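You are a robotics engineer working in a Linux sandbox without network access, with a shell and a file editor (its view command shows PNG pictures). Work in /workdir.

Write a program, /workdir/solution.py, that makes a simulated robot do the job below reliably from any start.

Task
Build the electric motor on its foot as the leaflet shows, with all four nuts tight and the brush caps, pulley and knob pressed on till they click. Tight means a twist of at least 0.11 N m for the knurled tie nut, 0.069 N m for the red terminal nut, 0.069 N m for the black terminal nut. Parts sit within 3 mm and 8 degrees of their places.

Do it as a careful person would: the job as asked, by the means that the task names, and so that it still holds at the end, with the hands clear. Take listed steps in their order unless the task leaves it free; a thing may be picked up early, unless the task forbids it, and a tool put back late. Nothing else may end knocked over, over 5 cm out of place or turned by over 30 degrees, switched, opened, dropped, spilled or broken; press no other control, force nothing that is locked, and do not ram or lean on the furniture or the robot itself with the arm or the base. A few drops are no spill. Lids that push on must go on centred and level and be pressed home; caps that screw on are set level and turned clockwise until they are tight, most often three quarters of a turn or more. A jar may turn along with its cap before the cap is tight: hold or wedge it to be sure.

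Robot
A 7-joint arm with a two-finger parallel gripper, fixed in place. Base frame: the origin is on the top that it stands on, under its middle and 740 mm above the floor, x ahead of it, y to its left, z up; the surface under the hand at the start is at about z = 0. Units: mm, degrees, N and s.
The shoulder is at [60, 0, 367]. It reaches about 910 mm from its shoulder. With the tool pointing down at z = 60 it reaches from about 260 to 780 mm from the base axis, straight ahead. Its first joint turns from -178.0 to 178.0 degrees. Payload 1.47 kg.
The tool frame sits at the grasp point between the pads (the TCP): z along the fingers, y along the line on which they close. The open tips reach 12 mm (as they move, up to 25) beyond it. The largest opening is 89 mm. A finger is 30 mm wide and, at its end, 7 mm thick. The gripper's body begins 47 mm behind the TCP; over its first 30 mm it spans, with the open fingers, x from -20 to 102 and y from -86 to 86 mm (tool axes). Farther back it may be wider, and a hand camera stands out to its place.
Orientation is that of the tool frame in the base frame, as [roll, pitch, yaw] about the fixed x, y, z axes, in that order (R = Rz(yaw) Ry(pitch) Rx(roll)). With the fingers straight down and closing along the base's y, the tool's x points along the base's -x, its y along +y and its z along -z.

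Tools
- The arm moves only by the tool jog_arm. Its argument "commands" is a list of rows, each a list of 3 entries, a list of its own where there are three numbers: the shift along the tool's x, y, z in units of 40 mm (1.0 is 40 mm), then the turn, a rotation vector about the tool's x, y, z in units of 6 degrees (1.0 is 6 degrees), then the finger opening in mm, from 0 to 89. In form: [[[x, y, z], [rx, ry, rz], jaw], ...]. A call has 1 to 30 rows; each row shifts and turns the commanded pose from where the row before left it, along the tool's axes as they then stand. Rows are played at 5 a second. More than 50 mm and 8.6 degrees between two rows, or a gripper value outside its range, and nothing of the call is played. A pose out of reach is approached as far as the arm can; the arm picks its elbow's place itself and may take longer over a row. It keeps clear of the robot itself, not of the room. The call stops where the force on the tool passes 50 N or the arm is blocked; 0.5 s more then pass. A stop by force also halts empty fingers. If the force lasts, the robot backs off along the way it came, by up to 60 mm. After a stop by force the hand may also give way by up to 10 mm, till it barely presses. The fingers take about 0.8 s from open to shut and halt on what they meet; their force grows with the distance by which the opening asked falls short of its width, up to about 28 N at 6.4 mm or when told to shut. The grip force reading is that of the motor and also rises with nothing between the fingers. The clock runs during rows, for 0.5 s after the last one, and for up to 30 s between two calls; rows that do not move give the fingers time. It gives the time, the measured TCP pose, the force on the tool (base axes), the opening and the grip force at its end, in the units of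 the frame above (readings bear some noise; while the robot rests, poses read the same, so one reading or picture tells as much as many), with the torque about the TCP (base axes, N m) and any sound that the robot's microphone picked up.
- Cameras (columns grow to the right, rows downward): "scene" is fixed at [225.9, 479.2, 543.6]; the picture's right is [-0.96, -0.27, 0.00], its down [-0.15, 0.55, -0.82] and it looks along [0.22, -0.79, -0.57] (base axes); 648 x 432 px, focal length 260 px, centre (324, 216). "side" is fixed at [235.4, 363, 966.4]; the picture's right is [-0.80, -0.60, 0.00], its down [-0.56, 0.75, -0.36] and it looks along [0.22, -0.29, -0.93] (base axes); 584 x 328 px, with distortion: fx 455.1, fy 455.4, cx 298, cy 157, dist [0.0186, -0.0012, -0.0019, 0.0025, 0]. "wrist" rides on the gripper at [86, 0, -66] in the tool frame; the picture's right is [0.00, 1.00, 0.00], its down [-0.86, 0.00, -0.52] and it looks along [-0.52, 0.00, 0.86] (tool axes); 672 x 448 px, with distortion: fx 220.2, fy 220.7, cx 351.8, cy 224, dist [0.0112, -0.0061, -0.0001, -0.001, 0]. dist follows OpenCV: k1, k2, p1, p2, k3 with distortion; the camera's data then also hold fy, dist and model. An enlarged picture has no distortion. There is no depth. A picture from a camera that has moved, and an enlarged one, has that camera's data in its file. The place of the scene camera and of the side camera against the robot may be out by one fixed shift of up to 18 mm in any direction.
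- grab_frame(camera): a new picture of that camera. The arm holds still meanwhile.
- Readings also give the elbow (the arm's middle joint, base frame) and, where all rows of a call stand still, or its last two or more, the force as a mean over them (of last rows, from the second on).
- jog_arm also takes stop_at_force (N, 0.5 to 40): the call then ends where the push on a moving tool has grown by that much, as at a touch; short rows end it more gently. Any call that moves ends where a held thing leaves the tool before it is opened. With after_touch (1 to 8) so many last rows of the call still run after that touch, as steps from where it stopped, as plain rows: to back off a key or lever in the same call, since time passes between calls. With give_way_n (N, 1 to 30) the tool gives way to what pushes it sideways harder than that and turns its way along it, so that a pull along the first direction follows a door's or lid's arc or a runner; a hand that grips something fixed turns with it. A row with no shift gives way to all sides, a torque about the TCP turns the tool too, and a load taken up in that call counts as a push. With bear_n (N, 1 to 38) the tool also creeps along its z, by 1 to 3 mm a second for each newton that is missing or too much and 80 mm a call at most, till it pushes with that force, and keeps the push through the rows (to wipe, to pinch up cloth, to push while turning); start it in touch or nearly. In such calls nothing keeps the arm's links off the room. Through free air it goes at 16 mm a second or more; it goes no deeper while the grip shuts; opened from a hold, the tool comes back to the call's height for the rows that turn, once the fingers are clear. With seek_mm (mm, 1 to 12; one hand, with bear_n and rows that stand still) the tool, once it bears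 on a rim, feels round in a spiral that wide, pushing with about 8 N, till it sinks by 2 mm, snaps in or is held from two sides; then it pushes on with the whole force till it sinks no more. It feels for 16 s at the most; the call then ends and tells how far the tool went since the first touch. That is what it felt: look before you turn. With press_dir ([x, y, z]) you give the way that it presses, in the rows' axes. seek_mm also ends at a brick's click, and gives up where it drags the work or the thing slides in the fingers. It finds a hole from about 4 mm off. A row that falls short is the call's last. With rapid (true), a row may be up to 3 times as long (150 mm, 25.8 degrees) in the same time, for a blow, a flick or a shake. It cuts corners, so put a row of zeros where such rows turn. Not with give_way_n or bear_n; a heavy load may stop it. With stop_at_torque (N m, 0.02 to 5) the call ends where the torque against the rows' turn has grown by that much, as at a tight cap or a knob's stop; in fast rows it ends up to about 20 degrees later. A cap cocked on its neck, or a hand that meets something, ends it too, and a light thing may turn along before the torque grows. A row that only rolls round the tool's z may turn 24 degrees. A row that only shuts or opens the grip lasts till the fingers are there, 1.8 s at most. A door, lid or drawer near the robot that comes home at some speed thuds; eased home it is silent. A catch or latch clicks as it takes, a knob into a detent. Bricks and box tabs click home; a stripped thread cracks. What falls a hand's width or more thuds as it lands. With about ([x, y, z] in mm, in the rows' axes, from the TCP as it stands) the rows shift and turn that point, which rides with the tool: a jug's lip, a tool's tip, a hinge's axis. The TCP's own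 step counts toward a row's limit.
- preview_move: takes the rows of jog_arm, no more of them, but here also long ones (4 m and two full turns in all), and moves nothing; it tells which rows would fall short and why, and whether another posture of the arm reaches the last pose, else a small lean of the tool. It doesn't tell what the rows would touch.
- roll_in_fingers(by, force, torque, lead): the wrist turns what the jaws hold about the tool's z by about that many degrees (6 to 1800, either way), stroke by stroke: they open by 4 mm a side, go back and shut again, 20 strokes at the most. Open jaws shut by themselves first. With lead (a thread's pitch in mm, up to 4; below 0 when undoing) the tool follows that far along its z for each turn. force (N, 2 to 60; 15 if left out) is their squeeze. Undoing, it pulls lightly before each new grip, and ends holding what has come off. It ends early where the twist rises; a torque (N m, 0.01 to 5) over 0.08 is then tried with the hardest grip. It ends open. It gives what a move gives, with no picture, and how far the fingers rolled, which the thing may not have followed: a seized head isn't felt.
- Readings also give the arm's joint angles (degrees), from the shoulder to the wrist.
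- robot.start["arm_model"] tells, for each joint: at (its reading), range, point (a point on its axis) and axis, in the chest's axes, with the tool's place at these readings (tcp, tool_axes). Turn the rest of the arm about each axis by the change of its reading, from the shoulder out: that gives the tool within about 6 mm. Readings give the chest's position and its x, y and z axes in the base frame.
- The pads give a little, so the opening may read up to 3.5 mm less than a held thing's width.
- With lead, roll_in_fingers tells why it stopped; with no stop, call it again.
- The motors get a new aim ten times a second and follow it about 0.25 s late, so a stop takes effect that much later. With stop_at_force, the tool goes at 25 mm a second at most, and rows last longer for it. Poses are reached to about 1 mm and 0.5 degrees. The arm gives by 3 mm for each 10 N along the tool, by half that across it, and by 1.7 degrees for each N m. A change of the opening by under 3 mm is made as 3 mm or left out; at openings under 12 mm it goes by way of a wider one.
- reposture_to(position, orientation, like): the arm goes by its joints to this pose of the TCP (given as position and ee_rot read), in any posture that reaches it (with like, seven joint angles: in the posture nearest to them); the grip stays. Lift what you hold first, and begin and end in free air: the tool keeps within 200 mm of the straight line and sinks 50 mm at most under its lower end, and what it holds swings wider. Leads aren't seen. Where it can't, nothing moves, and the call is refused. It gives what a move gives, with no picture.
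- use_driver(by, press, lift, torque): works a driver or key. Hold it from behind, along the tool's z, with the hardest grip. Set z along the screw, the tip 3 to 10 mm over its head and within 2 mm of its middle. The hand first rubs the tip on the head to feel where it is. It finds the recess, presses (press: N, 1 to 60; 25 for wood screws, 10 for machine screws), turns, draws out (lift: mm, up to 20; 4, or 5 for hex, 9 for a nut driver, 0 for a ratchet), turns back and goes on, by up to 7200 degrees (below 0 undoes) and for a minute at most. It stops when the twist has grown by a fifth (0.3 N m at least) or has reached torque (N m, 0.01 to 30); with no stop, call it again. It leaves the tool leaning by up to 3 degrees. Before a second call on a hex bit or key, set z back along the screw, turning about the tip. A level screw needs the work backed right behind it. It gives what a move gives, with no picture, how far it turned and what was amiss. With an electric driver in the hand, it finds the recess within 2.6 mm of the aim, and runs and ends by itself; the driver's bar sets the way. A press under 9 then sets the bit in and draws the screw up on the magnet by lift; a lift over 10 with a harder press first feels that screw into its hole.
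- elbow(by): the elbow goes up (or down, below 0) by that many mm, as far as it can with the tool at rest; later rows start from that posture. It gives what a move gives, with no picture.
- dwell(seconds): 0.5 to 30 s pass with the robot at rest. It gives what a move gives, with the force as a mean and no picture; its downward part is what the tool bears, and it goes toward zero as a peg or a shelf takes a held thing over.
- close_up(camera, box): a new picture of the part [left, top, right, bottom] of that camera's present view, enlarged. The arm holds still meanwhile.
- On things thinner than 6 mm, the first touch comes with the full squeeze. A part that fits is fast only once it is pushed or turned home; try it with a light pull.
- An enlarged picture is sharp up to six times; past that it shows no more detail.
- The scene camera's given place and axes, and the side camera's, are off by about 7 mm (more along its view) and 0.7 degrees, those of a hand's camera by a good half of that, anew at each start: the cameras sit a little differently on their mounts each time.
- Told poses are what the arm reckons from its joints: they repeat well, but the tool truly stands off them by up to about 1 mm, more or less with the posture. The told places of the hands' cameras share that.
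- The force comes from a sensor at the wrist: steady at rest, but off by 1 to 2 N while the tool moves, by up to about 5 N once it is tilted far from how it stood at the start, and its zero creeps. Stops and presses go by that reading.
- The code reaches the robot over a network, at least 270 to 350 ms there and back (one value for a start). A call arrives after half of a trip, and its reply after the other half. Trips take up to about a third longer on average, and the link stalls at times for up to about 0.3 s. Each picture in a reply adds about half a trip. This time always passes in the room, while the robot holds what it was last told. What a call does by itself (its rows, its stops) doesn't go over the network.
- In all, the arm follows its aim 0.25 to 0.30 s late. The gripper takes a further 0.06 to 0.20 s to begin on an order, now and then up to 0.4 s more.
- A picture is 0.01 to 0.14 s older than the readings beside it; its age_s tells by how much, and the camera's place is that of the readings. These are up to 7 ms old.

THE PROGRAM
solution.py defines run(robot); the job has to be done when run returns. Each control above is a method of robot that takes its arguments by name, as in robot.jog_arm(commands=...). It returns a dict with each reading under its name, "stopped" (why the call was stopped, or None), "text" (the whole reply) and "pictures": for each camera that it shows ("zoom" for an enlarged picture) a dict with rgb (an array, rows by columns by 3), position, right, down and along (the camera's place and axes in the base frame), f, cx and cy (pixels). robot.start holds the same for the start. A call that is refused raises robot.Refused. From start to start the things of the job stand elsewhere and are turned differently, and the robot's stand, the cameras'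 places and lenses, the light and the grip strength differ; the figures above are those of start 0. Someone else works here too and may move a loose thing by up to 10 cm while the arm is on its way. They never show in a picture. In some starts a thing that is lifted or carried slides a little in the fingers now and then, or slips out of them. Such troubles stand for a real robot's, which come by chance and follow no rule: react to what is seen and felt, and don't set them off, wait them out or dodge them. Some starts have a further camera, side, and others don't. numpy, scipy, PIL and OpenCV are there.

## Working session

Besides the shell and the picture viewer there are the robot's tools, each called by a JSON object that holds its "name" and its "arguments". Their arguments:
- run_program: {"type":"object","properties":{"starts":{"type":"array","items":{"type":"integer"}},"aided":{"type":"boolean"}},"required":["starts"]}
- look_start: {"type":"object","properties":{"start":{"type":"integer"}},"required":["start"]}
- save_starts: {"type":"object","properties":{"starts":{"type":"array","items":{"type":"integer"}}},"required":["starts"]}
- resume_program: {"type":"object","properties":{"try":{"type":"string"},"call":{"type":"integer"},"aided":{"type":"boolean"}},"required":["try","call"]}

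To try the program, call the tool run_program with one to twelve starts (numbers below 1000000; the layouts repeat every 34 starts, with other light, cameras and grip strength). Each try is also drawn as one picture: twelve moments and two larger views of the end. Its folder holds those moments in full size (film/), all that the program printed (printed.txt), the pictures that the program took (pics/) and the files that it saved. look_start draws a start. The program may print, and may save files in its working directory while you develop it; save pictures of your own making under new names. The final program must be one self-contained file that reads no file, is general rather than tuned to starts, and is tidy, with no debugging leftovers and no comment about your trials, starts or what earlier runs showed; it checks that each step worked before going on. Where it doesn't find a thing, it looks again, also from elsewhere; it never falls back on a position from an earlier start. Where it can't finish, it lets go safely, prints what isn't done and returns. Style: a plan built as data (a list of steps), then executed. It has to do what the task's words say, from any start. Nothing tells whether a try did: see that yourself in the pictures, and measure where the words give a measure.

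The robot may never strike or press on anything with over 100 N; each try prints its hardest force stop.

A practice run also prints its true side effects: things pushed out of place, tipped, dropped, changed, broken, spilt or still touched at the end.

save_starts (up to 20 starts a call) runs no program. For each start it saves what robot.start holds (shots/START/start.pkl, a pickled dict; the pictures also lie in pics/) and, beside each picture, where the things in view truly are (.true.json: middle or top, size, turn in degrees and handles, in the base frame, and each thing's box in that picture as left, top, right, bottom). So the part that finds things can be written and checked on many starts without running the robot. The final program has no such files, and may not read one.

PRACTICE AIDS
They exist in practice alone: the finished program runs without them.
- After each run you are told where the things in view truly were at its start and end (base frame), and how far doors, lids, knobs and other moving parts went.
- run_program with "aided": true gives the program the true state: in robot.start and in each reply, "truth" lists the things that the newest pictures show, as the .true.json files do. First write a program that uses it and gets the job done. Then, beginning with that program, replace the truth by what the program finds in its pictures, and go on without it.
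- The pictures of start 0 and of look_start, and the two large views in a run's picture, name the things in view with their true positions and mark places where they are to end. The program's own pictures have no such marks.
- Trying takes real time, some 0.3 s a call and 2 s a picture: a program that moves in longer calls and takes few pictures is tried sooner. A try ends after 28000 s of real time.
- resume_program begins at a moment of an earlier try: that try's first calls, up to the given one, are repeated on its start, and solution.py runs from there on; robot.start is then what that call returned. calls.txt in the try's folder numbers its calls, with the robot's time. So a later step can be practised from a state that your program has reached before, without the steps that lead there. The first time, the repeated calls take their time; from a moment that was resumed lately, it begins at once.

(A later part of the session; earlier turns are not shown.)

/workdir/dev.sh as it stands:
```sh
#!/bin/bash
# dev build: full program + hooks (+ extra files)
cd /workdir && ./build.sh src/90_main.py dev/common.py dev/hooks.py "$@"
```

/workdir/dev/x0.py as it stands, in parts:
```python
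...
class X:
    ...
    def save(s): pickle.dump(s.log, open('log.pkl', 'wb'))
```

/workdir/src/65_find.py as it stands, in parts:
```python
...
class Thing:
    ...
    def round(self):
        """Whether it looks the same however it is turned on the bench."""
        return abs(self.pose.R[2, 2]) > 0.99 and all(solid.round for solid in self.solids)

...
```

```bash
cd /workdir && cat src/80_fitter.py
```

```text
# ---------------------------------------------------------------- the handwork

class Fitter:
    """Carries out the steps of the plan."""

    TRIES = 12

    def __init__(self, arm, bench):
        self.arm, self.bench, self.linkage = arm, bench, arm.linkage
        self.held, self.in_hand, self.misfits = None, None, 0

    def carry_out(self, step):
        part = None
        self.arm.sounds.clear()
        for _ in range(self.TRIES):
            try:
                if part not in self.bench.built:
                    part = self.set_part(step)
                if step.torque or step.click:
                    (self.screw if step.torque else self.press)(step, part)
                return
            except (Trouble, self.arm.robot.Refused) as trouble:
                print(f'The {step.part}: {trouble}.')
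                self.withdraw(step)
        raise Trouble(f'the {step.part} could not be fitted')

    def goals(self, step):
        return turned_poses(step.part, self.bench.foot * flat(*step.at, step.rest))

    def set_part(self, step):
        """Fetches a part, by way of the bench if it has to be turned up, and sets it at its place."""
        bench = self.bench
        if self.held and (self.misfits > 1 or self.held.grip != GRIPS[step.part]):
            self.put_aside()
        for _ in range(5):
            if self.held:
                return self.insert(step)
            thing = bench.locate(step.part)
            if self.sits(step, thing, step.rest):
                bench.take(thing)
                bench.built.append(thing)
                return thing
            move = choose_move(self.linkage, bench.room(thing), thing, self.goals(step))
            if not move:
                self.slide_out(thing, self.goals(step))
                continue
            hand, parking = move
            self.pick(thing, hand)
            if parking:
                self.park(parking)
        raise Trouble('it cannot be turned up')

    def touch(self, tool):
        """Brings the shut finger tips down on what is at this pose. Returns whether they met something."""
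        arm = self.arm
        travel(arm, self.bench.room(), tool.raised(25), 0)
        if arm.play(tool.raised(5), None, step=4, stop_at_force=6):
            arm.play(tool.raised(-4), None, step=1, stop_at_force=4)
        return bool(arm.stopped)

    def slide_out(self, thing, goals):
        """Draws a thing into the open under the shut finger tips."""
        arm, bench = self.arm, self.bench
        bench.doubt(thing)
        tool, shift = choose_slide(self.linkage, bench.room(thing), thing, goals)
        if self.touch(tool):
            arm.bear(4, 5, arm.aim.shifted(shift), None, step=2)
            thing.pose, thing.shunned = thing.pose.shifted(shift), []
        arm.back_off(20)

    def clear_of(self, thing, tool):
        """Poses up from the tool's till the open fingers are well above the thing."""
        body = hand_around(thing.grip, OPEN_TO_TAKE)
        rise = max(35, thing.pose(skin_of(thing.kind))[:, 2].max() - tool(body)[:, 2].min() + 10)
        return way_up(self.linkage, self.bench.room(thing), tool, tool.p[2] + rise, body)

    def pick(self, thing, hand):
        arm, bench, width = self.arm, self.bench, thing.grip.width
        travel(arm, bench.room(), self.clear_of(thing, thing.pose * hand)[-1], width + OPEN_TO_TAKE)
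        turning = 0 if thing.round else 5
        fit = bench.fit(thing, [bench.picture_of(thing, 30)], [3, 3, 0, 0, 0, turning], 4)
        if fit.support < 0.35:
            bench.doubt(thing)
            raise Trouble('it is not where it was')
        thing.pose = fit.pose
        try:
            self.close_on(thing, thing.pose * hand)
        except Trouble:
            thing.shunned.append(thing.pose * hand)
            bench.doubt(thing)
            raise
        thing.pose = bench.fit(thing, [bench.picture_of(thing)], [1, 1, 0, 0, 0, turning], 1.5).pose
        bench.take(thing)
        self.held, self.in_hand, self.misfits = thing, arm.tool.inverse() * thing.pose, 0
        if not arm.play(arm.aim.raised(12), step=4, stop_at_force=15):
            raise Trouble('it does not come up with the hand')

    def close_on(self, thing, tool):
        """Lowers the open fingers around a thing and shuts them. Where the thing lies low, they feel for the ground."""
        arm, width = self.arm, thing.grip.width
        way = self.clear_of(thing, tool)[::-1]
        feeling = self.bench.room(thing).around(tool(hand_around(thing.grip, OPEN_TO_TAKE)), 1.0) < 0
        stretch = max(tip_reach(width) - tip_reach(width + OPEN_TO_TAKE), 0) * -tool.R[2, 2]
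        arm.go(way[0], None)
        if arm.play(*way[1:], tool.raised(3 * feeling), None, step=4, stop_at_force=6) and feeling:
            arm.play(tool.raised(-2 - stretch), None, step=0.7, stop_at_force=3)
        if not arm.stopped:
            arm.settle(tool, 0.6)
        elif arm.tool.p[2] < tool.p[2] + 1.8:
            arm.back_off(0.6 + stretch)
        else:
            raise Trouble('the fingers met something')
        if tool.apart(arm.tool)[0] > 6:
            raise Trouble('the hand does not get to it')
        arm.go(max(width - 8, 0), None, bound=True)
        if abs(arm.gap - width) > 2.5:
            raise Trouble('the fingers did not close on it')

    def carry(self, pose):
        """Brings the held part to this pose, then looks whether it has slid down in the fingers and allows for it."""
        arm, bench, part = self.arm, self.bench, self.held
        travel(arm, bench.room(), pose * self.in_hand.inverse(), load=self.in_hand(skin_of(part.kind)))
        part.pose = arm.tool * self.in_hand
        rise, clarity = bench.gauge(part, bench.picture_of(part, 40), -16, 3)
        if clarity > 0.4 and rise < -1.9:
            self.in_hand = arm.tool.inverse() * part.pose.raised(rise)

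    def let_go(self, pose):
        """Opens the fingers and draws them away from the part, which is then expected at this pose."""
        arm, part = self.arm, self.held
        arm.go(arm.gap + OPEN_TO_LEAVE, None, bound=True)
        self.held, part.pose, part.unsure, part.shunned = None, pose, True, []
        self.bench.loose.append(part)
        arm.go(*self.clear_of(part, arm.aim), None, step=12)

    def park(self, pose):
        """Sets the held part down on the bench."""
        arm, kind = self.arm, self.held.kind
        self.carry(pose.raised(22))
        tool, fall = pose * self.in_hand.inverse(), pose(skin_of(kind))[:, 2].min()
        if arm.play(tool.raised(4), None, step=3, stop_at_force=5):
            arm.play(tool.raised(-fall - 3), None, step=0.7, stop_at_force=3)
        self.mind_hold()
        arm.back_off(0.5)
        self.let_go(come_to_rest(kind, pose))

    def put_aside(self):
        part, hand, room = self.held, self.in_hand.inverse(), self.bench.room()
        tilt = min((0, 90, 180), key=lambda tilt: set_down(part, hand, tilt)[1])
        pose = next(parkings(self.linkage, room, part, hand, tilt, parking_spots(self.linkage, room, part)), None)
        if pose is None:
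            raise Trouble('there is no room to set it down')
        self.park(pose)

    def holding(self):
        return self.held and abs(self.arm.gap - self.held.grip.width) < 2.5

    def mind_hold(self):
        if not self.holding():
            raise Trouble('it slipped out of the fingers')

    def insert(self, step):
        arm, bench, part = self.arm, self.bench, self.held
        self.misfits += 1
        goal = easiest_goal(self.linkage, bench.room(), part.grip, self.in_hand.inverse(), self.goals(step))[1]
        if goal is None:
            raise Trouble('the hand has no room at its place')
        way_in = step.entry - step.rest
        self.carry(goal.raised(way_in + 20))
        tool, first = goal * self.in_hand.inverse(), np.zeros(3)
        if part.kind == 'brush plate':
            shaft = next(thing for thing in bench.built if thing.kind == 'armature')
            first = vec((shaft.pose([0, 0, 86]) - goal.p)[:2], 0)
        if arm.play(tool.shifted(first).raised(way_in + 4), None, step=4, stop_at_force=6):
            arm.settle(tool.shifted(first).raised(way_in + 4))
        if first.any():
            self.thread(tool.p[2] + way_in - 6, 2.5, 0)
            arm.go(tool.raised(way_in - 8), step=1, bound=True)
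        fastened = step.torque or step.click
        self.thread(tool.p[2], min(2.5, 0.6 * way_in), 1.5 if fastened or step.rest == step.seat else 0)
        self.let_go(goal)
        bench.take(part)
        bench.built.append(part)
        self.check(step, part, step.rest if fastened else step.seat)
        return part

    def thread(self, height, short, beyond):
        """Lowers the held part till the tool is at most this short of the height. Where it stops, it feels round."""
        arm = self.arm
        for seek in (2, 3, 4, None):
            arm.play(arm.aim.at_height(height - beyond), None, step=1, stop_at_force=4)
            self.mind_hold()
            if arm.tool.p[2] < height + short:
                return
            if seek:
                arm.bear(4, 3, seek_mm=seek)
        raise Trouble('it does not go on')

    def sits(self, step, thing, highest):
        *at, height = self.bench.foot.inside(thing.pose.p)
        return thing.pose.lean < 6 and np.hypot(*np.subtract(at, step.at)) < 2 and step.seat - 2 < height < highest + 2

    def check(self, step, part, height):
        """Looks whether the part sits at its place and height, from several sides if one picture leaves doubt."""
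        bench = self.bench
        part.pose, part.unsure = part.pose.at_height(height), False
        view = bench.picture_of(part, 30)
        if part.kind == 'armature':
            part.pose = bench.fit(part, [view], [0.3, 0.3, 0.3, 3, 3, 0], 4).pose
        rise, clarity = bench.gauge(part, view, -5, 10)
        if clarity > 0.3 and abs(rise) < 2:
            return
        due = part.pose
        if bench.examine(part) and self.sits(step, part, height):
            part.pose = due
            return
        bench.built.remove(part)
        bench.loose.append(part)
        part.unsure = True
        raise Trouble('it does not sit at its place')

    def screw(self, step, nut):
        arm, bench, opening = self.arm, self.bench, nut.grip.width + OPEN_TO_LEAVE
        stroke = choose_stroke(self.linkage, bench.room(nut), nut.grip, nut.pose.at_height(step.seat))
        travel(arm, bench.room(), stroke[0].raised(25), opening)
        if not arm.play(stroke[0], None, step=4, stop_at_force=6):
            raise Trouble('the fingers met something')
        tight = self.tighten(nut.grip.width, stroke, step.torque)
        arm.go(opening, arm.aim.raised(30), None, step=12)
        self.check(step, nut, step.seat)
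        if not tight:
            raise Trouble('it does not get tight')

    def tighten(self, width, stroke, torque):
        """Turns a nut down till two strokes in a row end at the torque, firms it up slowly and tries it once more."""
        arm, creep = self.arm, [stroke[0].towards(stroke[4], share) for share in spread(0.06, 1, 0.06)]
        stages = [(stroke[1::2], torque), (stroke[1:], torque), *[(creep, 1.35 * torque)] * 2, (stroke[1:], torque)]
        turned, stage = 0, 0
        while stage < len(stages) and turned < 4000:
            arm.go(0, None, bound=True)
            if abs(arm.gap - width) > 2.5:
                break
            path, limit = stages[stage]
            arm.play(*path, stop_at_torque=limit)
            stage = stage + 1 if arm.stopped or path is creep else 0
            reached = int(np.argmin([hand.apart(arm.tool)[1] for hand in stroke]))
            turned += 5 * max(reached, 1)
            arm.go(width + OPEN_TO_LEAVE, *stroke[:reached][::-2], stroke[0])
        return stage == len(stages)

    def clicked(self):
        return any('snap' in sound for sound in self.arm.sounds)

    def press(self, step, part):
        """Presses on the part's top with the shut finger tips, harder and harder, till it clicks."""
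        arm, bench = self.arm, self.bench
        tool = choose_push(self.linkage, bench.room(part), part.pose([0, 0, skin_of(part.kind)[:, 2].max()]))
        for force in (12, 18, 24, 30, 36) if self.touch(tool) else ():
            if not self.clicked():
                arm.bear(force, 8)
        arm.back_off(20)
        arm.go(part.grip.width + OPEN_TO_LEAVE, None)
        self.check(step, part, step.seat)
        if not self.clicked():
            raise Trouble('it does not click')

    def withdraw(self, step=None):
        """Takes the hand up and away from its work, with the part if it still holds one that comes along."""
        arm, bench = self.arm, self.bench
        arm.play(None, None, bound=True)
        if self.holding():
            arm.play(arm.aim.raised(15), None, step=3, stop_at_force=15)
        if self.held and (arm.stopped or not self.holding()):
            self.lose(step)
        if not self.held and arm.jaw < arm.gap - 1:
            arm.play(arm.gap + OPEN_TO_LEAVE, None, bound=True)
        body = hand_points(round(arm.gap), round(arm.gap))
        arm.play(*way_up(self.linkage, bench.room(), arm.tool, max(arm.tool.p[2] + 20, 180), body), None, step=12)
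        if self.held and not self.holding():
            self.lose(step)

    def lose(self, step):
        """Notes where the part that has left the hand may be: stuck, down its pin, back in its block or nearby."""
        part, self.held, home = self.held, None, self.bench.taken[-1]
        part.pose, part.unsure = self.arm.tool * self.in_hand, True
        if abs(self.arm.gap - part.grip.width) < 2.5:
            self.bench.loose.append(part)
        elif step and np.linalg.norm((part.pose.p - self.goals(step)[0].p)[:2]) < 4:
            part.pose = part.pose.at_height(step.rest)
            self.bench.loose.append(part)
        elif in_block(home) and np.linalg.norm((part.pose.p - home.pose.p)[:2]) < 30:
            part.pose = home.pose
            self.bench.loose.append(part)
        else:
            self.bench.miss(part.pose.p)

    def finish(self):
        """Leaves the hand empty and clear of everything."""
        try:
            if self.held:
                self.put_aside()
        except Trouble as trouble:
            print(f'The part in the hand: {trouble}.')
        self.withdraw()
```

```bash
cd /workdir && cat > dev/l1.py <<'E'
import pickle, numpy as np, cv2, glob
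rows=[]
for s in range(1000,1100):
    d=pickle.load(open(f'shots/{s}/start.pkl','rb'))
    p=d['pictures']['wrist']
    im=np.asarray(p['rgb']).astype(np.float32)
    g=im.mean(2)
    clip=(im.max(2)>=254).mean()
    med=np.median(im.reshape(-1,3),0)
    hi=np.percentile(im.reshape(-1,3),90,axis=0)
    lap=cv2.Laplacian(g,cv2.CV_32F)
    noise=np.median(np.abs(lap))
    gm=np.hypot(cv2.Sobel(g,cv2.CV_32F,1,0),cv2.Sobel(g,cv2.CV_32F,0,1))
    sharp=np.percentile(gm,99.5)/np.median(g)
    rows.append((s,s%34,np.median(g),clip,np.log(hi[0]/hi[2]),np.log(hi[1]/np.sqrt(hi[0]*hi[2])),noise/np.median(g)*100,sharp))
R=np.array(rows)
np.save('v/l1.npy',R)
names=['start','lay','med','clip','rb','g','noise','sharp']
for k in range(2,8):
    o=np.argsort(R[:,k])
    print(names[k],'low',[(int(R[i,0]),round(R[i,k],2)) for i in o[:5]],'med',round(np.median(R[:,k]),2),'high',[(int(R[i,0]),round(R[i,k],2)) for i in o[-5:]])
E
python3 dev/l1.py
```

```text
med low [(1005, np.float64(68.67)), (1089, np.float64(82.33)), (1071, np.float64(85.33)), (1002, np.float64(86.67)), (1094, np.float64(89.0))] med 112.17 high [(1022, np.float64(135.33)), (1000, np.float64(135.67)), (1055, np.float64(143.0)), (1083, np.float64(144.0)), (1053, np.float64(161.67))]
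clip low [(1003, np.float64(0.0)), (1002, np.float64(0.0)), (1006, np.float64(0.0)), (1005, np.float64(0.0)), (1014, np.float64(0.0))] med 0.0 high [(1083, np.float64(0.0)), (1099, np.float64(0.0)), (1060, np.float64(0.0)), (1055, np.float64(0.01)), (1053, np.float64(0.1))]
rb low [(1090, np.float64(-0.18)), (1035, np.float64(-0.1)), (1021, np.float64(-0.08)), (1085, np.float64(-0.08)), (1068, np.float64(-0.07))] med 0.07 high [(1053, np.float64(0.23)), (1052, np.float64(0.23)), (1044, np.float64(0.24)), (1033, np.float64(0.25)), (1099, np.float64(0.46))]
g low [(1022, np.float64(-0.05)), (1019, np.float64(-0.05)), (1099, np.float64(-0.05)), (1039, np.float64(-0.04)), (1095, np.float64(-0.04))] med 0.01 high [(1080, np.float64(0.04)), (1076, np.float64(0.04)), (1064, np.float64(0.04)), (1045, np.float64(0.04)), (1033, np.float64(0.05))]
noise low [(1085, np.float64(1.4)), (1010, np.float64(1.45)), (1022, np.float64(1.48)), (1099, np.float64(1.5)), (1052, np.float64(1.51))] med 2.66 high [(1031, np.float64(4.98)), (1096, np.float64(5.02)), (1004, np.float64(5.19)), (1058, np.float64(5.39)), (1005, np.float64(7.77))]
sharp low [(1013, np.float64(2.22)), (1032, np.float64(2.31)), (1039, np.float64(2.32)), (1048, np.float64(2.4)), (1008, np.float64(2.42))] med 3.32 high [(1098, np.float64(4.28)), (1025, np.float64(4.47)), (1011, np.float64(4.5)), (1002, np.float64(4.66)), (1050, np.float64(4.77))]
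```

```bash
cd /workdir && sed -i 's/if fit.support < 0.35:/if fit.support < 0.27:/' src/80_fitter.py && ./dev.sh && python3 - <<'E'
import cv2, numpy as np
ims=[]
for s in (1005,1053,1099,1090,1055,1013,1089,1033):
    im=cv2.imread(f'/workdir/shots/{s}/pics/000_wrist.png')
    im=cv2.resize(im,(420,280),interpolation=cv2.INTER_AREA)
    cv2.putText(im,str(s),(5,20),0,0.7,(0,255,255),2)
    ims.append(im)
cv2.imwrite('/workdir/v/l1.png',np.vstack([np.hstack(ims[:4]),np.hstack(ims[4:])]))
E
```

```text
2328 solution.py
```

View /workdir/v/l1.png

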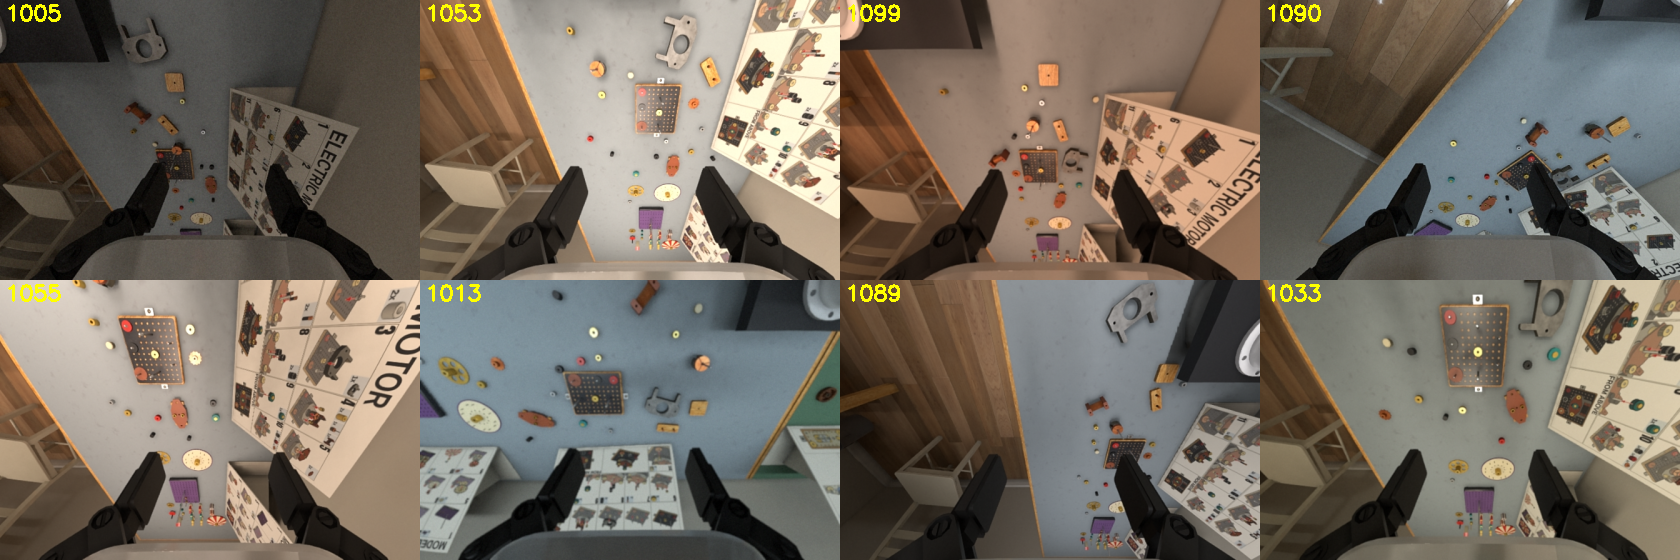

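{"name": "run_program", "arguments": {"starts": [1005,1053,1099,1090,1055,1013,1089,1033]}}

```text
start 1005: the program ran to its end; ended at 2341 s after 940 calls; force stops 0; side effects: none; picture: runs/059_start1005/film.png
truly, at the start (base frame, mm): steel spacer middle [347.0, 408.0, 6.0], turned -141.0 degrees; brass spacer middle [347.0, 171.0, 8.0], turned 115.0 degrees; steel spacer middle [484.0, 216.0, 6.0], turned 59.0 degrees; brass spacer middle [241.0, 352.0, 8.0], turned 150.0 degrees; field core middle [99.0, 274.0, 9.0], turned 101.0 degrees; field coil middle [277.0, 215.0, 22.0], turned -137.0 degrees; motor armature middle [404.0, 317.0, 43.0], turned -103.0 degrees; brush plate middle [614.0, 428.0, 15.0], turned 6.0 degrees; copper switch wheel middle [660.0, 262.0, 6.0], turned -22.0 degrees; knurled tie nut middle [572.0, 175.0, 5.0], turned 116.0 degrees; knurled tie nut middle [599.0, 236.0, 5.0], turned 115.0 degrees; brush cap middle [506.0, 392.0, 8.0], turned 47.0 degrees; brush cap middle [719.0, 435.0, 8.0], turned -89.0 degrees; teal motor pulley middle [729.0, 328.0, 7.0], turned 40.0 degrees; cream switch knob middle [399.0, 231.0, 7.0], turned -36.0 degrees; red terminal nut middle [786.0, 273.0, 6.0], turned -165.0 degrees
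truly, at the end (base frame, mm): steel spacer middle [543.0, 297.0, 20.0], turned -161.0 degrees; brass spacer middle [458.0, 296.0, 52.0], turned 125.0 degrees; steel spacer middle [458.0, 297.0, 20.0], turned -21.0 degrees; brass spacer middle [542.0, 296.0, 52.0], turned 160.0 degrees; field core middle [500.0, 310.0, 35.0], turned 0.0 degrees; field coil middle [500.0, 338.0, 36.0], turned 180.0 degrees; motor armature middle [500.0, 297.0, 59.0], turned -114.0 degrees; brush plate middle [500.0, 296.0, 65.0], turned 0.0 degrees; copper switch wheel middle [548.0, 244.0, 23.0], turned -72.0 degrees; knurled tie nut middle [542.0, 297.0, 68.0], turned 108.0 degrees; knurled tie nut middle [458.0, 297.0, 68.0], turned 134.0 degrees; brush cap middle [501.0, 309.0, 75.0], turned 56.0 degrees; brush cap middle [500.0, 283.0, 74.0], turned -30.0 degrees; teal motor pulley middle [500.0, 297.0, 99.0], turned 40.0 degrees; cream switch knob middle [548.0, 245.0, 36.0], turned -26.0 degrees; red terminal nut middle [442.0, 245.0, 25.0], turned -152.0 degrees
The field core: it does not go on.
The brush cap: it does not go on.
The motor is built.

start 1053: the program ran to its end; ended at 2330 s after 917 calls; force stops 0; side effects: none; picture: runs/059_start1053/film.png
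truly, at the start (base frame, mm): steel spacer middle [463.0, 346.0, 6.0], turned 33.0 degrees; brass spacer middle [206.0, -24.0, 8.0], turned -137.0 degrees; steel spacer middle [509.0, 231.0, 6.0], turned 68.0 degrees; brass spacer middle [139.0, 341.0, 8.0], turned -76.0 degrees; field core middle [229.0, 225.0, 9.0], turned 167.0 degrees; field coil middle [49.0, 333.0, 22.0], turned 98.0 degrees; motor armature middle [284.0, 33.0, 43.0], turned -149.0 degrees; brush plate middle [625.0, 269.0, 15.0], turned 0.0 degrees; carbon brush middle [278.0, 318.0, 16.0], turned 37.0 degrees; carbon brush middle [309.0, 341.0, 16.0], turned 37.0 degrees; copper switch wheel middle [379.0, 304.0, 6.0], turned 99.0 degrees; knurled tie nut middle [352.0, 28.0, 5.0], turned 9.0 degrees; knurled tie nut middle [557.0, 329.0, 5.0], turned -53.0 degrees; brush cap middle [586.0, 416.0, 8.0], turned -70.0 degrees; brush cap middle [566.0, 36.0, 8.0], turned 105.0 degrees; teal motor pulley middle [670.0, 124.0, 7.0], turned -167.0 degrees
truly, at the end (base frame, mm): steel spacer middle [443.0, 197.0, 20.0], turned 22.0 degrees; brass spacer middle [358.0, 196.0, 52.0], turned -96.0 degrees; steel spacer middle [358.0, 197.0, 20.0], turned 118.0 degrees; field core middle [400.0, 210.0, 35.0], turned 0.0 degrees; field coil middle [400.0, 238.0, 36.0], turned 180.0 degrees; motor armature middle [400.0, 197.0, 59.0], turned -129.0 degrees; brush plate middle [400.0, 196.0, 65.0], turned 180.0 degrees; copper switch wheel middle [448.0, 145.0, 23.0], turned 28.0 degrees; knurled tie nut middle [358.0, 197.0, 68.0], turned 14.0 degrees; knurled tie nut middle [442.0, 197.0, 68.0], turned -71.0 degrees; brush cap middle [400.0, 183.0, 74.0], turned 17.0 degrees; brush cap middle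 [400.0, 209.0, 74.0], turned -174.0 degrees; teal motor pulley middle [400.0, 197.0, 99.0], turned -148.0 degrees; cream switch knob middle [448.0, 145.0, 36.0], turned -36.0 degrees; red terminal nut middle [342.0, 145.0, 25.0], turned 53.0 degrees; black terminal nut middle [386.0, 145.0, 25.0], turned -173.0 degrees
The motor is built.

start 1099: the program ran to its end; ended at 2445 s after 990 calls; force stops 0; side effects: none; picture: runs/059_start1099/film.png
truly, at the start (base frame, mm): steel spacer middle [259.0, 315.0, 6.0], turned -150.0 degrees; brass spacer middle [220.0, 274.0, 8.0], turned 68.0 degrees; steel spacer middle [366.0, 264.0, 6.0], turned -91.0 degrees; brass spacer middle [231.0, 58.0, 8.0], turned 88.0 degrees; field core middle [471.0, 418.0, 9.0], turned -12.0 degrees; field coil middle [445.0, 161.0, 22.0], turned -59.0 degrees; motor armature middle [317.0, 289.0, 43.0], turned -162.0 degrees; brush plate middle [695.0, 367.0, 15.0], turned -12.0 degrees; copper switch wheel middle [537.0, 197.0, 6.0], turned -66.0 degrees; knurled tie nut middle [600.0, 371.0, 5.0], turned -146.0 degrees; knurled tie nut middle [686.0, 197.0, 5.0], turned 157.0 degrees; brush cap middle [368.0, 220.0, 8.0], turned 174.0 degrees; brush cap middle [647.0, 48.0, 8.0], turned -92.0 degrees; teal motor pulley middle [598.0, 445.0, 7.0], turned -175.0 degrees; cream switch knob middle [249.0, 463.0, 7.0], turned -172.0 degrees; red terminal nut middle [619.0, 204.0, 6.0], turned 149.0 degrees
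truly, at the end (base frame, mm): steel spacer middle [542.0, 297.0, 20.0], turned -140.0 degrees; brass spacer middle [458.0, 297.0, 52.0], turned 48.0 degrees; steel spacer middle [458.0, 297.0, 20.0], turned -171.0 degrees; brass spacer middle [542.0, 297.0, 52.0], turned 132.0 degrees; field core middle [500.0, 310.0, 35.0], turned 0.0 degrees; field coil middle [500.0, 338.0, 36.0], turned 0.0 degrees; motor armature middle [500.0, 297.0, 59.0], turned 178.0 degrees; brush plate middle [500.0, 297.0, 65.0], turned 0.0 degrees; copper switch wheel middle [548.0, 245.0, 23.0], turned -176.0 degrees; knurled tie nut middle [458.0, 297.0, 68.0], turned -154.0 degrees; knurled tie nut middle [542.0, 297.0, 68.0], turned 147.0 degrees; brush cap middle [500.0, 310.0, 74.0], turned -147.0 degrees; brush cap middle [500.0, 284.0, 74.0], turned -12.0 degrees; teal motor pulley middle [500.0, 297.0, 99.0], turned 175.0 degrees; cream switch knob middle [548.0, 245.0, 36.0], turned 128.0 degrees; red terminal nut middle [442.0, 245.0, 25.0], turned -150.0 degrees
The brass spacer: the fingers did not close on it.
The red nut: the arm stopped in row 4: the held thing left the tool.
The motor is built.

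start 1090: the program ran to its end; ended at 2395 s after 961 calls; force stops 0; side effects: none; picture: runs/059_start1090/film.png
truly, at the start (base frame, mm): steel spacer middle [447.0, -184.0, 6.0], turned 116.0 degrees; brass spacer middle [481.0, -41.0, 8.0], turned 37.0 degrees; steel spacer middle [405.0, 184.0, 6.0], turned -145.0 degrees; brass spacer middle [611.0, -248.0, 8.0], turned -89.0 degrees; field core middle [584.0, 10.0, 9.0], turned 42.0 degrees; field coil middle [390.0, -144.0, 22.0], turned 152.0 degrees; motor armature middle [378.0, 21.0, 43.0], turned -22.0 degrees; brush plate middle [746.0, -277.0, 15.0], turned -31.0 degrees; carbon brush middle [495.0, 117.0, 16.0], turned -47.0 degrees; carbon brush middle [521.0, 89.0, 16.0], turned -47.0 degrees; copper switch wheel middle [633.0, -94.0, 6.0], turned -168.0 degrees; knurled tie nut middle [706.0, -355.0, 5.0], turned 130.0 degrees; knurled tie nut middle [431.0, -397.0, 5.0], turned 66.0 degrees; brush cap middle [705.0, -195.0, 8.0], turned 116.0 degrees; brush cap middle [800.0, -171.0, 8.0], turned 125.0 degrees; teal motor pulley middle [599.0, -423.0, 7.0], turned 77.0 degrees
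truly, at the end (base frame, mm): steel spacer middle [534.0, -114.0, 20.0], turned 126.0 degrees; brass spacer middle [593.0, -173.0, 52.0], turned 46.0 degrees; steel spacer middle [593.0, -173.0, 20.0], turned 175.0 degrees; brass spacer middle [534.0, -114.0, 52.0], turned -78.0 degrees; field core middle [573.0, -134.0, 35.0], turned -45.0 degrees; field coil middle [592.0, -114.0, 36.0], turned 135.0 degrees; motor armature middle [563.0, -144.0, 59.0], turned -42.0 degrees; brush plate middle [563.0, -144.0, 65.0], turned -45.0 degrees; copper switch wheel middle [561.0, -215.0, 23.0], turned 71.0 degrees; knurled tie nut middle [534.0, -114.0, 68.0], turned 122.0 degrees; knurled tie nut middle [593.0, -173.0, 68.0], turned 76.0 degrees; brush cap middle [573.0, -135.0, 75.0], turned 175.0 degrees; brush cap middle [554.0, -154.0, 75.0], turned -174.0 degrees; teal motor pulley middle [563.0, -144.0, 99.0], turned 97.0 degrees; cream switch knob middle [561.0, -214.0, 36.0], turned -66.0 degrees; red terminal nut middle [486.0, -139.0, 25.0], turned -169.0 degrees
The field coil: it is not where it was.
The motor is built.

start 1055: the program ran to its end; ended at 2375 s after 968 calls; force stops 0; side effects: none; picture: runs/059_start1055/film.png
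truly, at the start (base frame, mm): steel spacer middle [585.0, -324.0, 6.0], turned -114.0 degrees; brass spacer middle [384.0, -284.0, 8.0], turned 133.0 degrees; steel spacer middle [171.0, -52.0, 6.0], turned -8.0 degrees; brass spacer middle [317.0, -285.0, 8.0], turned 41.0 degrees; field core middle [11.0, -242.0, 9.0], turned -54.0 degrees; field coil middle [232.0, -297.0, 22.0], turned -62.0 degrees; motor armature middle [308.0, -223.0, 43.0], turned -175.0 degrees; brush plate middle [625.0, -123.0, 15.0], turned 2.0 degrees; copper switch wheel middle [460.0, -58.0, 6.0], turned -58.0 degrees; knurled tie nut middle [397.0, -63.0, 5.0], turned 41.0 degrees; knurled tie nut middle [622.0, -288.0, 5.0], turned -18.0 degrees; brush cap middle [709.0, -229.0, 8.0], turned 166.0 degrees; brush cap middle [723.0, -102.0, 8.0], turned 39.0 degrees; teal motor pulley middle [640.0, -6.0, 7.0], turned 95.0 degrees; cream switch knob middle [431.0, -266.0, 7.0], turned 37.0 degrees; red terminal nut middle [641.0, -196.0, 6.0], turned -100.0 degrees
truly, at the end (base frame, mm): steel spacer middle [408.0, -153.0, 20.0], turned -104.0 degrees; brass spacer middle [408.0, -154.0, 52.0], turned 153.0 degrees; steel spacer middle [492.0, -153.0, 20.0], turned -17.0 degrees; brass spacer middle [492.0, -154.0, 52.0], turned 70.0 degrees; field core middle [450.0, -140.0, 35.0], turned 0.0 degrees; field coil middle [450.0, -112.0, 36.0], turned 180.0 degrees; motor armature middle [450.0, -153.0, 59.0], turned -155.0 degrees; brush plate middle [450.0, -154.0, 65.0], turned 0.0 degrees; copper switch wheel middle [498.0, -205.0, 23.0], turned -158.0 degrees; knurled tie nut middle [408.0, -153.0, 68.0], turned 95.0 degrees; knurled tie nut middle [492.0, -153.0, 68.0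], turned -26.0 degrees; brush cap middle [450.0, -141.0, 74.0], turned 107.0 degrees; brush cap middle [450.0, -167.0, 74.0], turned -17.0 degrees; teal motor pulley middle [450.0, -153.0, 99.0], turned 95.0 degrees; cream switch knob middle [498.0, -205.0, 36.0], turned 75.0 degrees; red terminal nut middle [392.0, -205.0, 25.0], turned -179.0 degrees
The field core: it is not where it was.
The carbon brush: the hand has no room at its place.
The carbon brush: the hand has no room at its place.
The motor is built.

start 1013: the program ran to its end; ended at 2398 s after 935 calls; force stops 0; side effects: none; picture: runs/059_start1013/film.png
truly, at the start (base frame, mm): steel spacer middle [287.0, -575.0, 6.0], turned -17.0 degrees; brass spacer middle [142.0, -236.0, 8.0], turned -98.0 degrees; steel spacer middle [421.0, -423.0, 6.0], turned -107.0 degrees; brass spacer middle [191.0, -425.0, 8.0], turned 158.0 degrees; field core middle [319.0, -250.0, 9.0], turned 74.0 degrees; field coil middle [77.0, -310.0, 22.0], turned 136.0 degrees; motor armature middle [203.0, -170.0, 43.0], turned 40.0 degrees; brush plate middle [373.0, -655.0, 15.0], turned -111.0 degrees; copper switch wheel middle [205.0, -698.0, 6.0], turned 156.0 degrees; knurled tie nut middle [259.0, -768.0, 5.0], turned 97.0 degrees; knurled tie nut middle [137.0, -428.0, 5.0], turned -173.0 degrees; brush cap middle [71.0, -493.0, 8.0], turned -15.0 degrees; brush cap middle [454.0, -714.0, 8.0], turned -154.0 degrees; teal motor pulley middle [392.0, -512.0, 7.0], turned 24.0 degrees; cream switch knob middle [94.0, -191.0, 7.0], turned -166.0 degrees; red terminal nut middle [199.0, -473.0, 6.0], turned 93.0 degrees
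truly, at the end (base frame, mm): steel spacer middle [297.0, -408.0, 20.0], turned 13.0 degrees; brass spacer middle [297.0, -492.0, 52.0], turned -88.0 degrees; steel spacer middle [298.0, -492.0, 20.0], turned -117.0 degrees; brass spacer middle [297.0, -408.0, 52.0], turned 108.0 degrees; field core middle [310.0, -450.0, 35.0], turned -90.0 degrees; field coil middle [338.0, -450.0, 36.0], turned -90.0 degrees; motor armature middle [297.0, -450.0, 59.0], turned 30.0 degrees; brush plate middle [297.0, -450.0, 65.0], turned 90.0 degrees; copper switch wheel middle [245.0, -498.0, 23.0], turned -134.0 degrees; knurled tie nut middle [297.0, -492.0, 68.0], turned 116.0 degrees; knurled tie nut middle [297.0, -408.0, 68.0], turned -170.0 degrees; brush cap middle [310.0, -451.0, 75.0], turned 74.0 degrees; brush cap middle [284.0, -450.0, 74.0], turned -97.0 degrees; teal motor pulley middle [297.0, -450.0, 99.0], turned -15.0 degrees; cream switch knob middle [245.0, -498.0, 36.0], turned -156.0 degrees; red terminal nut middle [245.0, -392.0, 25.0], turned -106.0 degrees
The motor is built.

start 1089: the program ran to its end; ended at 2210 s after 897 calls; force stops 0; side effects: none; picture: runs/059_start1089/film.png
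truly, at the start (base frame, mm): steel spacer middle [585.0, -324.0, 6.0], turned -114.0 degrees; brass spacer middle [384.0, -284.0, 8.0], turned 133.0 degrees; steel spacer middle [171.0, -52.0, 6.0], turned -8.0 degrees; brass spacer middle [317.0, -285.0, 8.0], turned 41.0 degrees; field core middle [11.0, -242.0, 9.0], turned -54.0 degrees; field coil middle [232.0, -297.0, 22.0], turned -62.0 degrees; motor armature middle [308.0, -223.0, 43.0], turned -175.0 degrees; brush plate middle [625.0, -123.0, 15.0], turned 2.0 degrees; carbon brush middle [201.0, -122.0, 16.0], turned 22.0 degrees; carbon brush middle [236.0, -107.0, 16.0], turned 22.0 degrees; copper switch wheel middle [460.0, -58.0, 6.0], turned -58.0 degrees; knurled tie nut middle [397.0, -63.0, 5.0], turned 41.0 degrees; knurled tie nut middle [622.0, -288.0, 5.0], turned -18.0 degrees; brush cap middle [709.0, -229.0, 8.0], turned 166.0 degrees; brush cap middle [723.0, -102.0, 8.0], turned 39.0 degrees; teal motor pulley middle [640.0, -6.0, 7.0], turned 95.0 degrees
truly, at the end (base frame, mm): steel spacer middle [408.0, -153.0, 20.0], turned -104.0 degrees; brass spacer middle [408.0, -154.0, 52.0], turned 153.0 degrees; steel spacer middle [492.0, -154.0, 20.0], turned -17.0 degrees; brass spacer middle [492.0, -154.0, 52.0], turned 71.0 degrees; field core middle [450.0, -141.0, 35.0], turned 0.0 degrees; field coil middle [450.0, -112.0, 36.0], turned 180.0 degrees; motor armature middle [450.0, -153.0, 59.0], turned -155.0 degrees; brush plate middle [450.0, -153.0, 65.0], turned 0.0 degrees; copper switch wheel middle [498.0, -205.0, 23.0], turned -158.0 degrees; knurled tie nut middle [408.0, -153.0, 68.0], turned 95.0 degrees; knurled tie nut middle [492.0, -153.0, 68.0], turned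 -27.0 degrees; brush cap middle [450.0, -140.0, 74.0], turned 97.0 degrees; brush cap middle [450.0, -166.0, 74.0], turned -21.0 degrees; teal motor pulley middle [450.0, -153.0, 99.0], turned 95.0 degrees; cream switch knob middle [498.0, -205.0, 36.0], turned 66.0 degrees; red terminal nut middle [392.0, -205.0, 25.0], turned -175.0 degrees
The motor is built.

start 1033: the program ran to its end; ended at 2198 s after 892 calls; force stops 0; side effects: none; picture: runs/059_start1033/film.png
truly, at the start (base frame, mm): steel spacer middle [35.0, 361.0, 6.0], turned -118.0 degrees; brass spacer middle [125.0, 471.0, 8.0], turned 139.0 degrees; steel spacer middle [99.0, 376.0, 6.0], turned -18.0 degrees; brass spacer middle [208.0, 67.0, 8.0], turned 26.0 degrees; field core middle [321.0, 370.0, 9.0], turned 180.0 degrees; field coil middle [223.0, 264.0, 22.0], turned -50.0 degrees; motor armature middle [211.0, 156.0, 43.0], turned 3.0 degrees; brush plate middle [535.0, 349.0, 15.0], turned 25.0 degrees; copper switch wheel middle [563.0, -18.0, 6.0], turned -110.0 degrees; knurled tie nut middle [544.0, 203.0, 5.0], turned 2.0 degrees; knurled tie nut middle [513.0, 91.0, 5.0], turned -90.0 degrees; brush cap middle [401.0, 103.0, 8.0], turned 41.0 degrees; brush cap middle [565.0, 154.0, 8.0], turned -146.0 degrees; teal motor pulley middle [407.0, 414.0, 7.0], turned 78.0 degrees; cream switch knob middle [384.0, 55.0, 7.0], turned 138.0 degrees; red terminal nut middle [652.0, 319.0, 6.0], turned -69.0 degrees
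truly, at the end (base frame, mm): steel spacer middle [443.0, 247.0, 20.0], turned -178.0 degrees; brass spacer middle [442.0, 246.0, 52.0], turned 169.0 degrees; steel spacer middle [358.0, 247.0, 20.0], turned -58.0 degrees; brass spacer middle [358.0, 246.0, 52.0], turned 47.0 degrees; field core middle [400.0, 260.0, 35.0], turned 0.0 degrees; field coil middle [400.0, 288.0, 36.0], turned 0.0 degrees; motor armature middle [400.0, 247.0, 59.0], turned -7.0 degrees; brush plate middle [400.0, 247.0, 65.0], turned 0.0 degrees; copper switch wheel middle [448.0, 195.0, 23.0], turned -140.0 degrees; knurled tie nut middle [358.0, 247.0, 68.0], turned 3.0 degrees; knurled tie nut middle [442.0, 247.0, 68.0], turned -91.0 degrees; brush cap middle [400.0, 260.0, 74.0], turned 101.0 degrees; brush cap middle [400.0, 234.0, 74.0], turned -86.0 degrees; teal motor pulley middle [400.0, 247.0, 99.0], turned 168.0 degrees; cream switch knob middle [448.0, 195.0, 36.0], turned 148.0 degrees; red terminal nut middle [342.0, 195.0, 25.0], turned -26.0 degrees
The motor is built.
```

```bash
cd /workdir && for s in 1005 1099 1055 1090; do echo "== $s"; grep -nE "TROUBLE|EXAMINE|SLIDE|grip none|PARK|stock" runs/059_start$s/trace.txt | cut -c1-220 | head -40; done
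```

```text
== 1005
1:#94 t122 stock missing [] low []
28:#165 t316 TROUBLE it does not go on in thread insert set_part [ 1.  1. 57.] 54.1 stopped in row 3: the force on the tool changed by as much as was asked; the commanded pose now lies on the row's line, as far along as 
29:#172 t327   gauge carry field core o012 rise -4.5 clarity 0.49 SLIDE
117:#546 t1337 TROUBLE it does not go on in thread insert set_part [  1.  11. 100.] 14.4 stopped in row 4: the force on the tool changed by as much as was asked; the commanded pose now lies on the row's line, as far alon
172:#900 t2264   gauge carry switch wheel o081 rise -3.5 clarity 0.63 SLIDE
== 1099
1:#94 t126 stock missing [] low []
37:#190 t355 TROUBLE the fingers did not close on it in close_on pick set_part [-265. -238.   29.] 6.0 None
38:#208 t384 stock missing [] low []
39:#220 t409   EXAMINE brass spacer True o020 views 3 clarity 0.71 at [-341.19 -184.31    0.  ] lean 0.0 was [-341.88 -184.88    0.  ] 0.0 paint 0.53
160:#794 t1943 TROUBLE the arm stopped in row 4: the held thing left the tool in hindrance go travel [120. -93. 113.] 11.5 stopped in row 4: the held thing left the tool; the commanded pose is now the measured one
161:#812 t1967 stock missing [] low []
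162:#824 t1990   EXAMINE red nut True o080 views 3 clarity 0.69 at [120.99 -92.52   0.  ] lean 0.0 was [120.69 -92.68   0.  ] 0.0 paint 0.57
== 1055
1:#90 t124 stock missing [] low []
19:#136 t242 TROUBLE it is not where it was in pick set_part carry_out [-449.  -97.   60.] 68.5 None
20:#154 t271 stock missing [] low []
21:#166 t295   EXAMINE field core True o012 views 3 clarity 0.79 at [-486.46  -33.12    0.  ] lean 0.0 was [-486.39  -32.06    0.  ] 0.0 paint 0.73
98:#525 t1291 TROUBLE the hand has no room at its place in insert set_part carry_out [-246.   29.   56.] 5.9 None
99:#528 t1299 TROUBLE the hand has no room at its place in insert set_part carry_out [-214.    4.  181.] 5.9 None
102:#552 t1338   EXAMINE carbon brush True o057 views 3 clarity 0.76 at [ -60.85 -180.53    0.  ] lean 0.0 was [ -60. -180.    0.] 0.0 paint 0.8
== 1090
1:#94 t133 stock missing [] low []
42:#212 t402 TROUBLE it is not where it was in pick set_part carry_out [-122. -122.   88.] 72.8 None
43:#230 t429 stock missing [] low []
44:#242 t453   EXAMINE field coil True o024 views 3 clarity 0.75 at [-123.72  -58.93    0.  ] lean 0.0 was [-124.13  -59.13    0.  ] 0.0 paint 0.92
```

```bash
cd /workdir && cat dev/hooks.py && cat src/25_plan.py
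```

```text
# dev hooks: log to trace.txt, overlays to o/, states for resuming
import traceback
_T=open('trace.txt','w'); _S={}
def tr(*a):
    print('#%d t%d'%(_S['spy'].n,_S['spy'].t),*[np.round(x,2) if isinstance(x,(float,np.floating,np.ndarray)) else x for x in a],file=_T); _T.flush()
def hook(cls,name,before=None,after=None):
    f=getattr(cls,name) if cls else globals()[name]
    def g(*a,**k):
        if before: before(*a,**k)
        r=f(*a,**k)
        if after: after(r,*a,**k)
        return r
    if cls: setattr(cls,name,g)
    else: globals()[name]=g
import sys
def _fit(r,b,thing,views,freedom,reach):
    who=sys._getframe(2).f_code.co_name
    if who=='appraise': return
    note('%s_%s'%(thing.kind,who),views[0],[(r.pose,thing.solids)])
    tr('  fit',who,'o%03d'%note.n,'sup',r.support,'n',r.seen,'d',r.pose.p-thing.pose.p,turn_of(r.pose.R@thing.pose.R.T))
hook(Bench,'fit',after=_fit)
def _gauge(r,b,thing,view,lo,hi):
    views=[view]
    who=sys._getframe(2).f_code.co_name
    note('%s_%s'%(thing.kind,who),views[0],[(thing.pose.raised(r[0]),thing.solids)])
    tr('  gauge',who,thing.kind,'o%03d'%note.n,'rise',float(r[0]),'clarity',float(r[1]),'SLIDE' if who=='carry' and r[0]<-1.9 and r[1]>.4 else '')
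hook(Bench,'gauge',after=_gauge)
def _around(r,b,thing): _S['around']=r
hook(Bench,'pictures_around',after=_around)
def _ex0(b,thing): _S['ex']=thing.pose
def _examine(r,b,thing):
    if not _S['around']: return tr('  EXAMINE no views',thing.kind)
    vs=_S['around']; sh=appraise(thing,vs,b.screens(thing))
    for v in vs: note('%s_examine'%thing.kind,v,[(thing.pose,thing.solids)]); pass
    tr('  EXAMINE',thing.kind,r,'o%03d'%note.n,'views',len(vs),'clarity',float(sh.clarity),'at',b.foot.inside(thing.pose.p),'lean',thing.pose.lean,'was',b.foot.inside(_S['ex'].p),_S['ex'].lean,'paint',float(paint_match(thing,vs,b.colour)))
    with open('examine_%03d.pkl'%note.n,'wb') as o: _P(o).dump(dict(views=vs,thing=thing,guess=_S['ex'],screens=b.screens(thing),colour=b.colour,foot=b.foot))
hook(Bench,'examine',before=_ex0,after=_examine)
def _move(r,linkage,room,thing,goals,tilts=None):
    if tilts is not None: return
    hand,park=r or (None,None)
    if hand is not None:
        t=thing.pose*hand; tr('  grip',thing.kind,'at',room.foot.inside(thing.pose.p).round(),'tilt',round(thing.pose.lean),'lean',round(180-hand.lean),'world',round(180-t.lean),'twist',round(linkage.twist_of(t)),'margin',room.around(t(hand_around(thing.grip,OPEN_TO_TAKE))),'touch',touch_of(thing.grip,hand),*(['PARK',room.foot.inside(park.p).round(),'tilt',round(park.lean),'fall',float(park(skin_of(thing.kind))[:,2].min())] if park else []))
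    else: tr('  grip none',thing.kind,room.foot.inside(thing.pose.p).round())
hook(None,'choose_move',after=_move)
hook(None,'choose_stroke',after=lambda r,*a:tr('  stroke',5*(len(r)-1)))
def _play(r,arm,*path,**o):
    f=_S.get('fitter')
    if arm.stopped and 'stop_at_torque' not in o or 'bear_n' in o or not r and not arm.stopped or o.get('stop_at_force') in (3,4):
        tr('   play',{k:v for k,v in o.items() if k not in('press_dir','step','bound')},'part',f.bench.foot.inside((arm.tool*f.in_hand).p) if f and f.held else f.bench.foot.inside(arm.tool.p) if f else '','F',arm.force,'gap',arm.gap,str(arm.stopped)[:28],arm.sounds[-1:] or '')
hook(Arm,'play',after=_play)
def _step(f,step):
    _S['fitter']=f; i=PLAN.index(step); tr('STEP',i,step.part,'sounds',f.arm.sounds or '')
    with open(f'state_{i}.pkl','wb') as o: _P(o).dump(dict(f=f,n=_S['spy'].n,i=i))
class _P(pickle.Pickler):
    def persistent_id(s,o):
        if o is _S['spy']: return 'robot'
        if isinstance(o,type) and o.__module__==Pose.__module__: return 'cls:'+o.__name__
    def reducer_override(s,o):
        if isinstance(o,View): pass
        return NotImplemented
hook(Fitter,'carry_out',before=_step)
def _trouble(s,*a): Exception.__init__(s,*a); f=_S.get('fitter'); tr('TROUBLE',*a,'in',*[sys._getframe(i).f_code.co_name for i in (1,2,3)],*([f.bench.foot.inside(f.arm.tool.p).round(),f.arm.gap,f.arm.stopped] if f else []))
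Trouble.__init__=_trouble
def _stock(r,b,m):
    tr('stock missing',b.missing(),'low',[(t.kind,b.foot.inside(t.pose.p).round().tolist(),round(t.pose.lean)) for t in b.loose if t.unsure])
    _S['stock']=_S.get('stock',0)+1
    for v in m.views: pass
    with open('stock_%d.pkl'%_S['stock'],'wb') as o: _P(o).dump(dict(foot=b.foot,colour=b.colour,mount=b.eye.mount,views=[(v.told.p,v.centre,v.screens) for v in m.views],loose=b.loose,built=b.built))
hook(Bench,'take_stock',after=_stock)
_run=run
def run(robot):
    _S['spy']=spy=Spy(robot)
    if RESUME:
        d=load_state(RESUME,spy); f=d['f']; arm=f.arm; _S['fitter']=f
        if 'EXTRA' in globals(): return EXTRA(f)
        for step in PLAN[d['i']:]: f.carry_out(step)
        return
    _run(spy)
RESUME=None
# How a part is gripped: across this width, the finger tips this high over its underside (a leaning hand's lower
# corner no lower than floor), closing along this bearing of its own frame (None for round parts). The pads can
# touch it between the two heights of span, at this x of the part. A spare grip only serves to move it into the open.
Grip = namedtuple('Grip', 'width tips floor closing span x', defaults=(0,))
GRIPS = {
    'steel spacer': Grip(13.8, 2, 1.6, None, (0, 12)),
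    'brass spacer': Grip(13.8, 3, 1.6, None, (0, 16)),
    'field core': Grip(54, 3, 1.6, 90, (0, 18)),
    'field coil': Grip(59, 32.5, 32, 0, (26, 43)),
    'armature': Grip(4, 52, 44, None, (48, 82)),
    'brush plate': Grip(48, -3, -7.4, 90, (0, 3)),
    'tie nut': Grip(19.2, 2, 1.6, None, (1, 10)),
    'carbon brush': Grip(6, 14, 13, None, (4, 24)),
    'brush cap': Grip(14, 4, 2, None, (0, 16)),
    'pulley': Grip(26, 1.6, 1.6, None, (0, 9)),
    'red nut': Grip(19.4, 2.5, 1.6, None, (0, 12)),
    'black nut': Grip(19.4, 2.5, 1.6, None, (0, 12)),
    'switch wheel': Grip(13.6, 4.2, 4, None, (3, 12)),
    'switch knob': Grip(16, 2.5, 1.6, None, (0, 11.5)),
}
SPARE_GRIPS = {'field coil': [Grip(24, 22, 12, 90, (5, 43), x) for x in (-24, 24)],
               'switch wheel': [Grip(33.5, 1.6, 1.6, None, (0, 2.5))]}
# The tilts at which flat parts are let go to turn them up, as they can't lie on a side; from 66 they tip upright.
SLANTS = {'switch wheel': (0, 66, 137), 'brush plate': (0, 66, 180)}

# ---------------------------------------------------------------- the plan

# A step sets a part at a place of the foot. Its underside meets the pin or hole at the height entry, is let go at
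# rest and ends at seat: by itself, screwed down to a torque (N m), or pressed till it clicks.
Step = namedtuple('Step', 'part at entry rest seat torque click', defaults=(0, False))
PLAN = [
    Step('steel spacer', (-ROD, 0), 75, 14, 14),
    Step('steel spacer', (ROD, 0), 75, 14, 14),
    Step('field core', (0, 0), 75, 26, 26),
    Step('brass spacer', (-ROD, 0), 75, 44, 44),
    Step('brass spacer', (ROD, 0), 75, 44, 44),
    Step('field coil', (0, PIN[1]), 34, 14, 14),
    Step('armature', (0, 0), 34, 16, 16),
    Step('brush plate', (0, 0), 102, 60, 60),
    Step('tie nut', (-ROD, 0), 75, 68, 63, torque=0.15),
    Step('tie nut', (ROD, 0), 75, 68, 63, torque=0.15),
    Step('carbon brush', (0, HOLDER), 71, 60, 55.6),
    Step('carbon brush', (0, -HOLDER), 71, 60, 55.6),
    Step('brush cap', (0, HOLDER), 79.6, 67.2, 66, click=True),
    Step('brush cap', (0, -HOLDER), 79.6, 67.2, 66, click=True),
    Step('pulley', (0, 0), 102, 93.5, 92.3, click=True),
    Step('black nut', BLACK_POST, 26, 24, 19, torque=0.11),
    Step('red nut', RED_POST, 26, 24, 19, torque=0.11),
    Step('switch wheel', SWITCH_POST, 38, 17, 17),
    Step('switch knob', SWITCH_POST, 38, 30.4, 29.3, click=True),
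]
```

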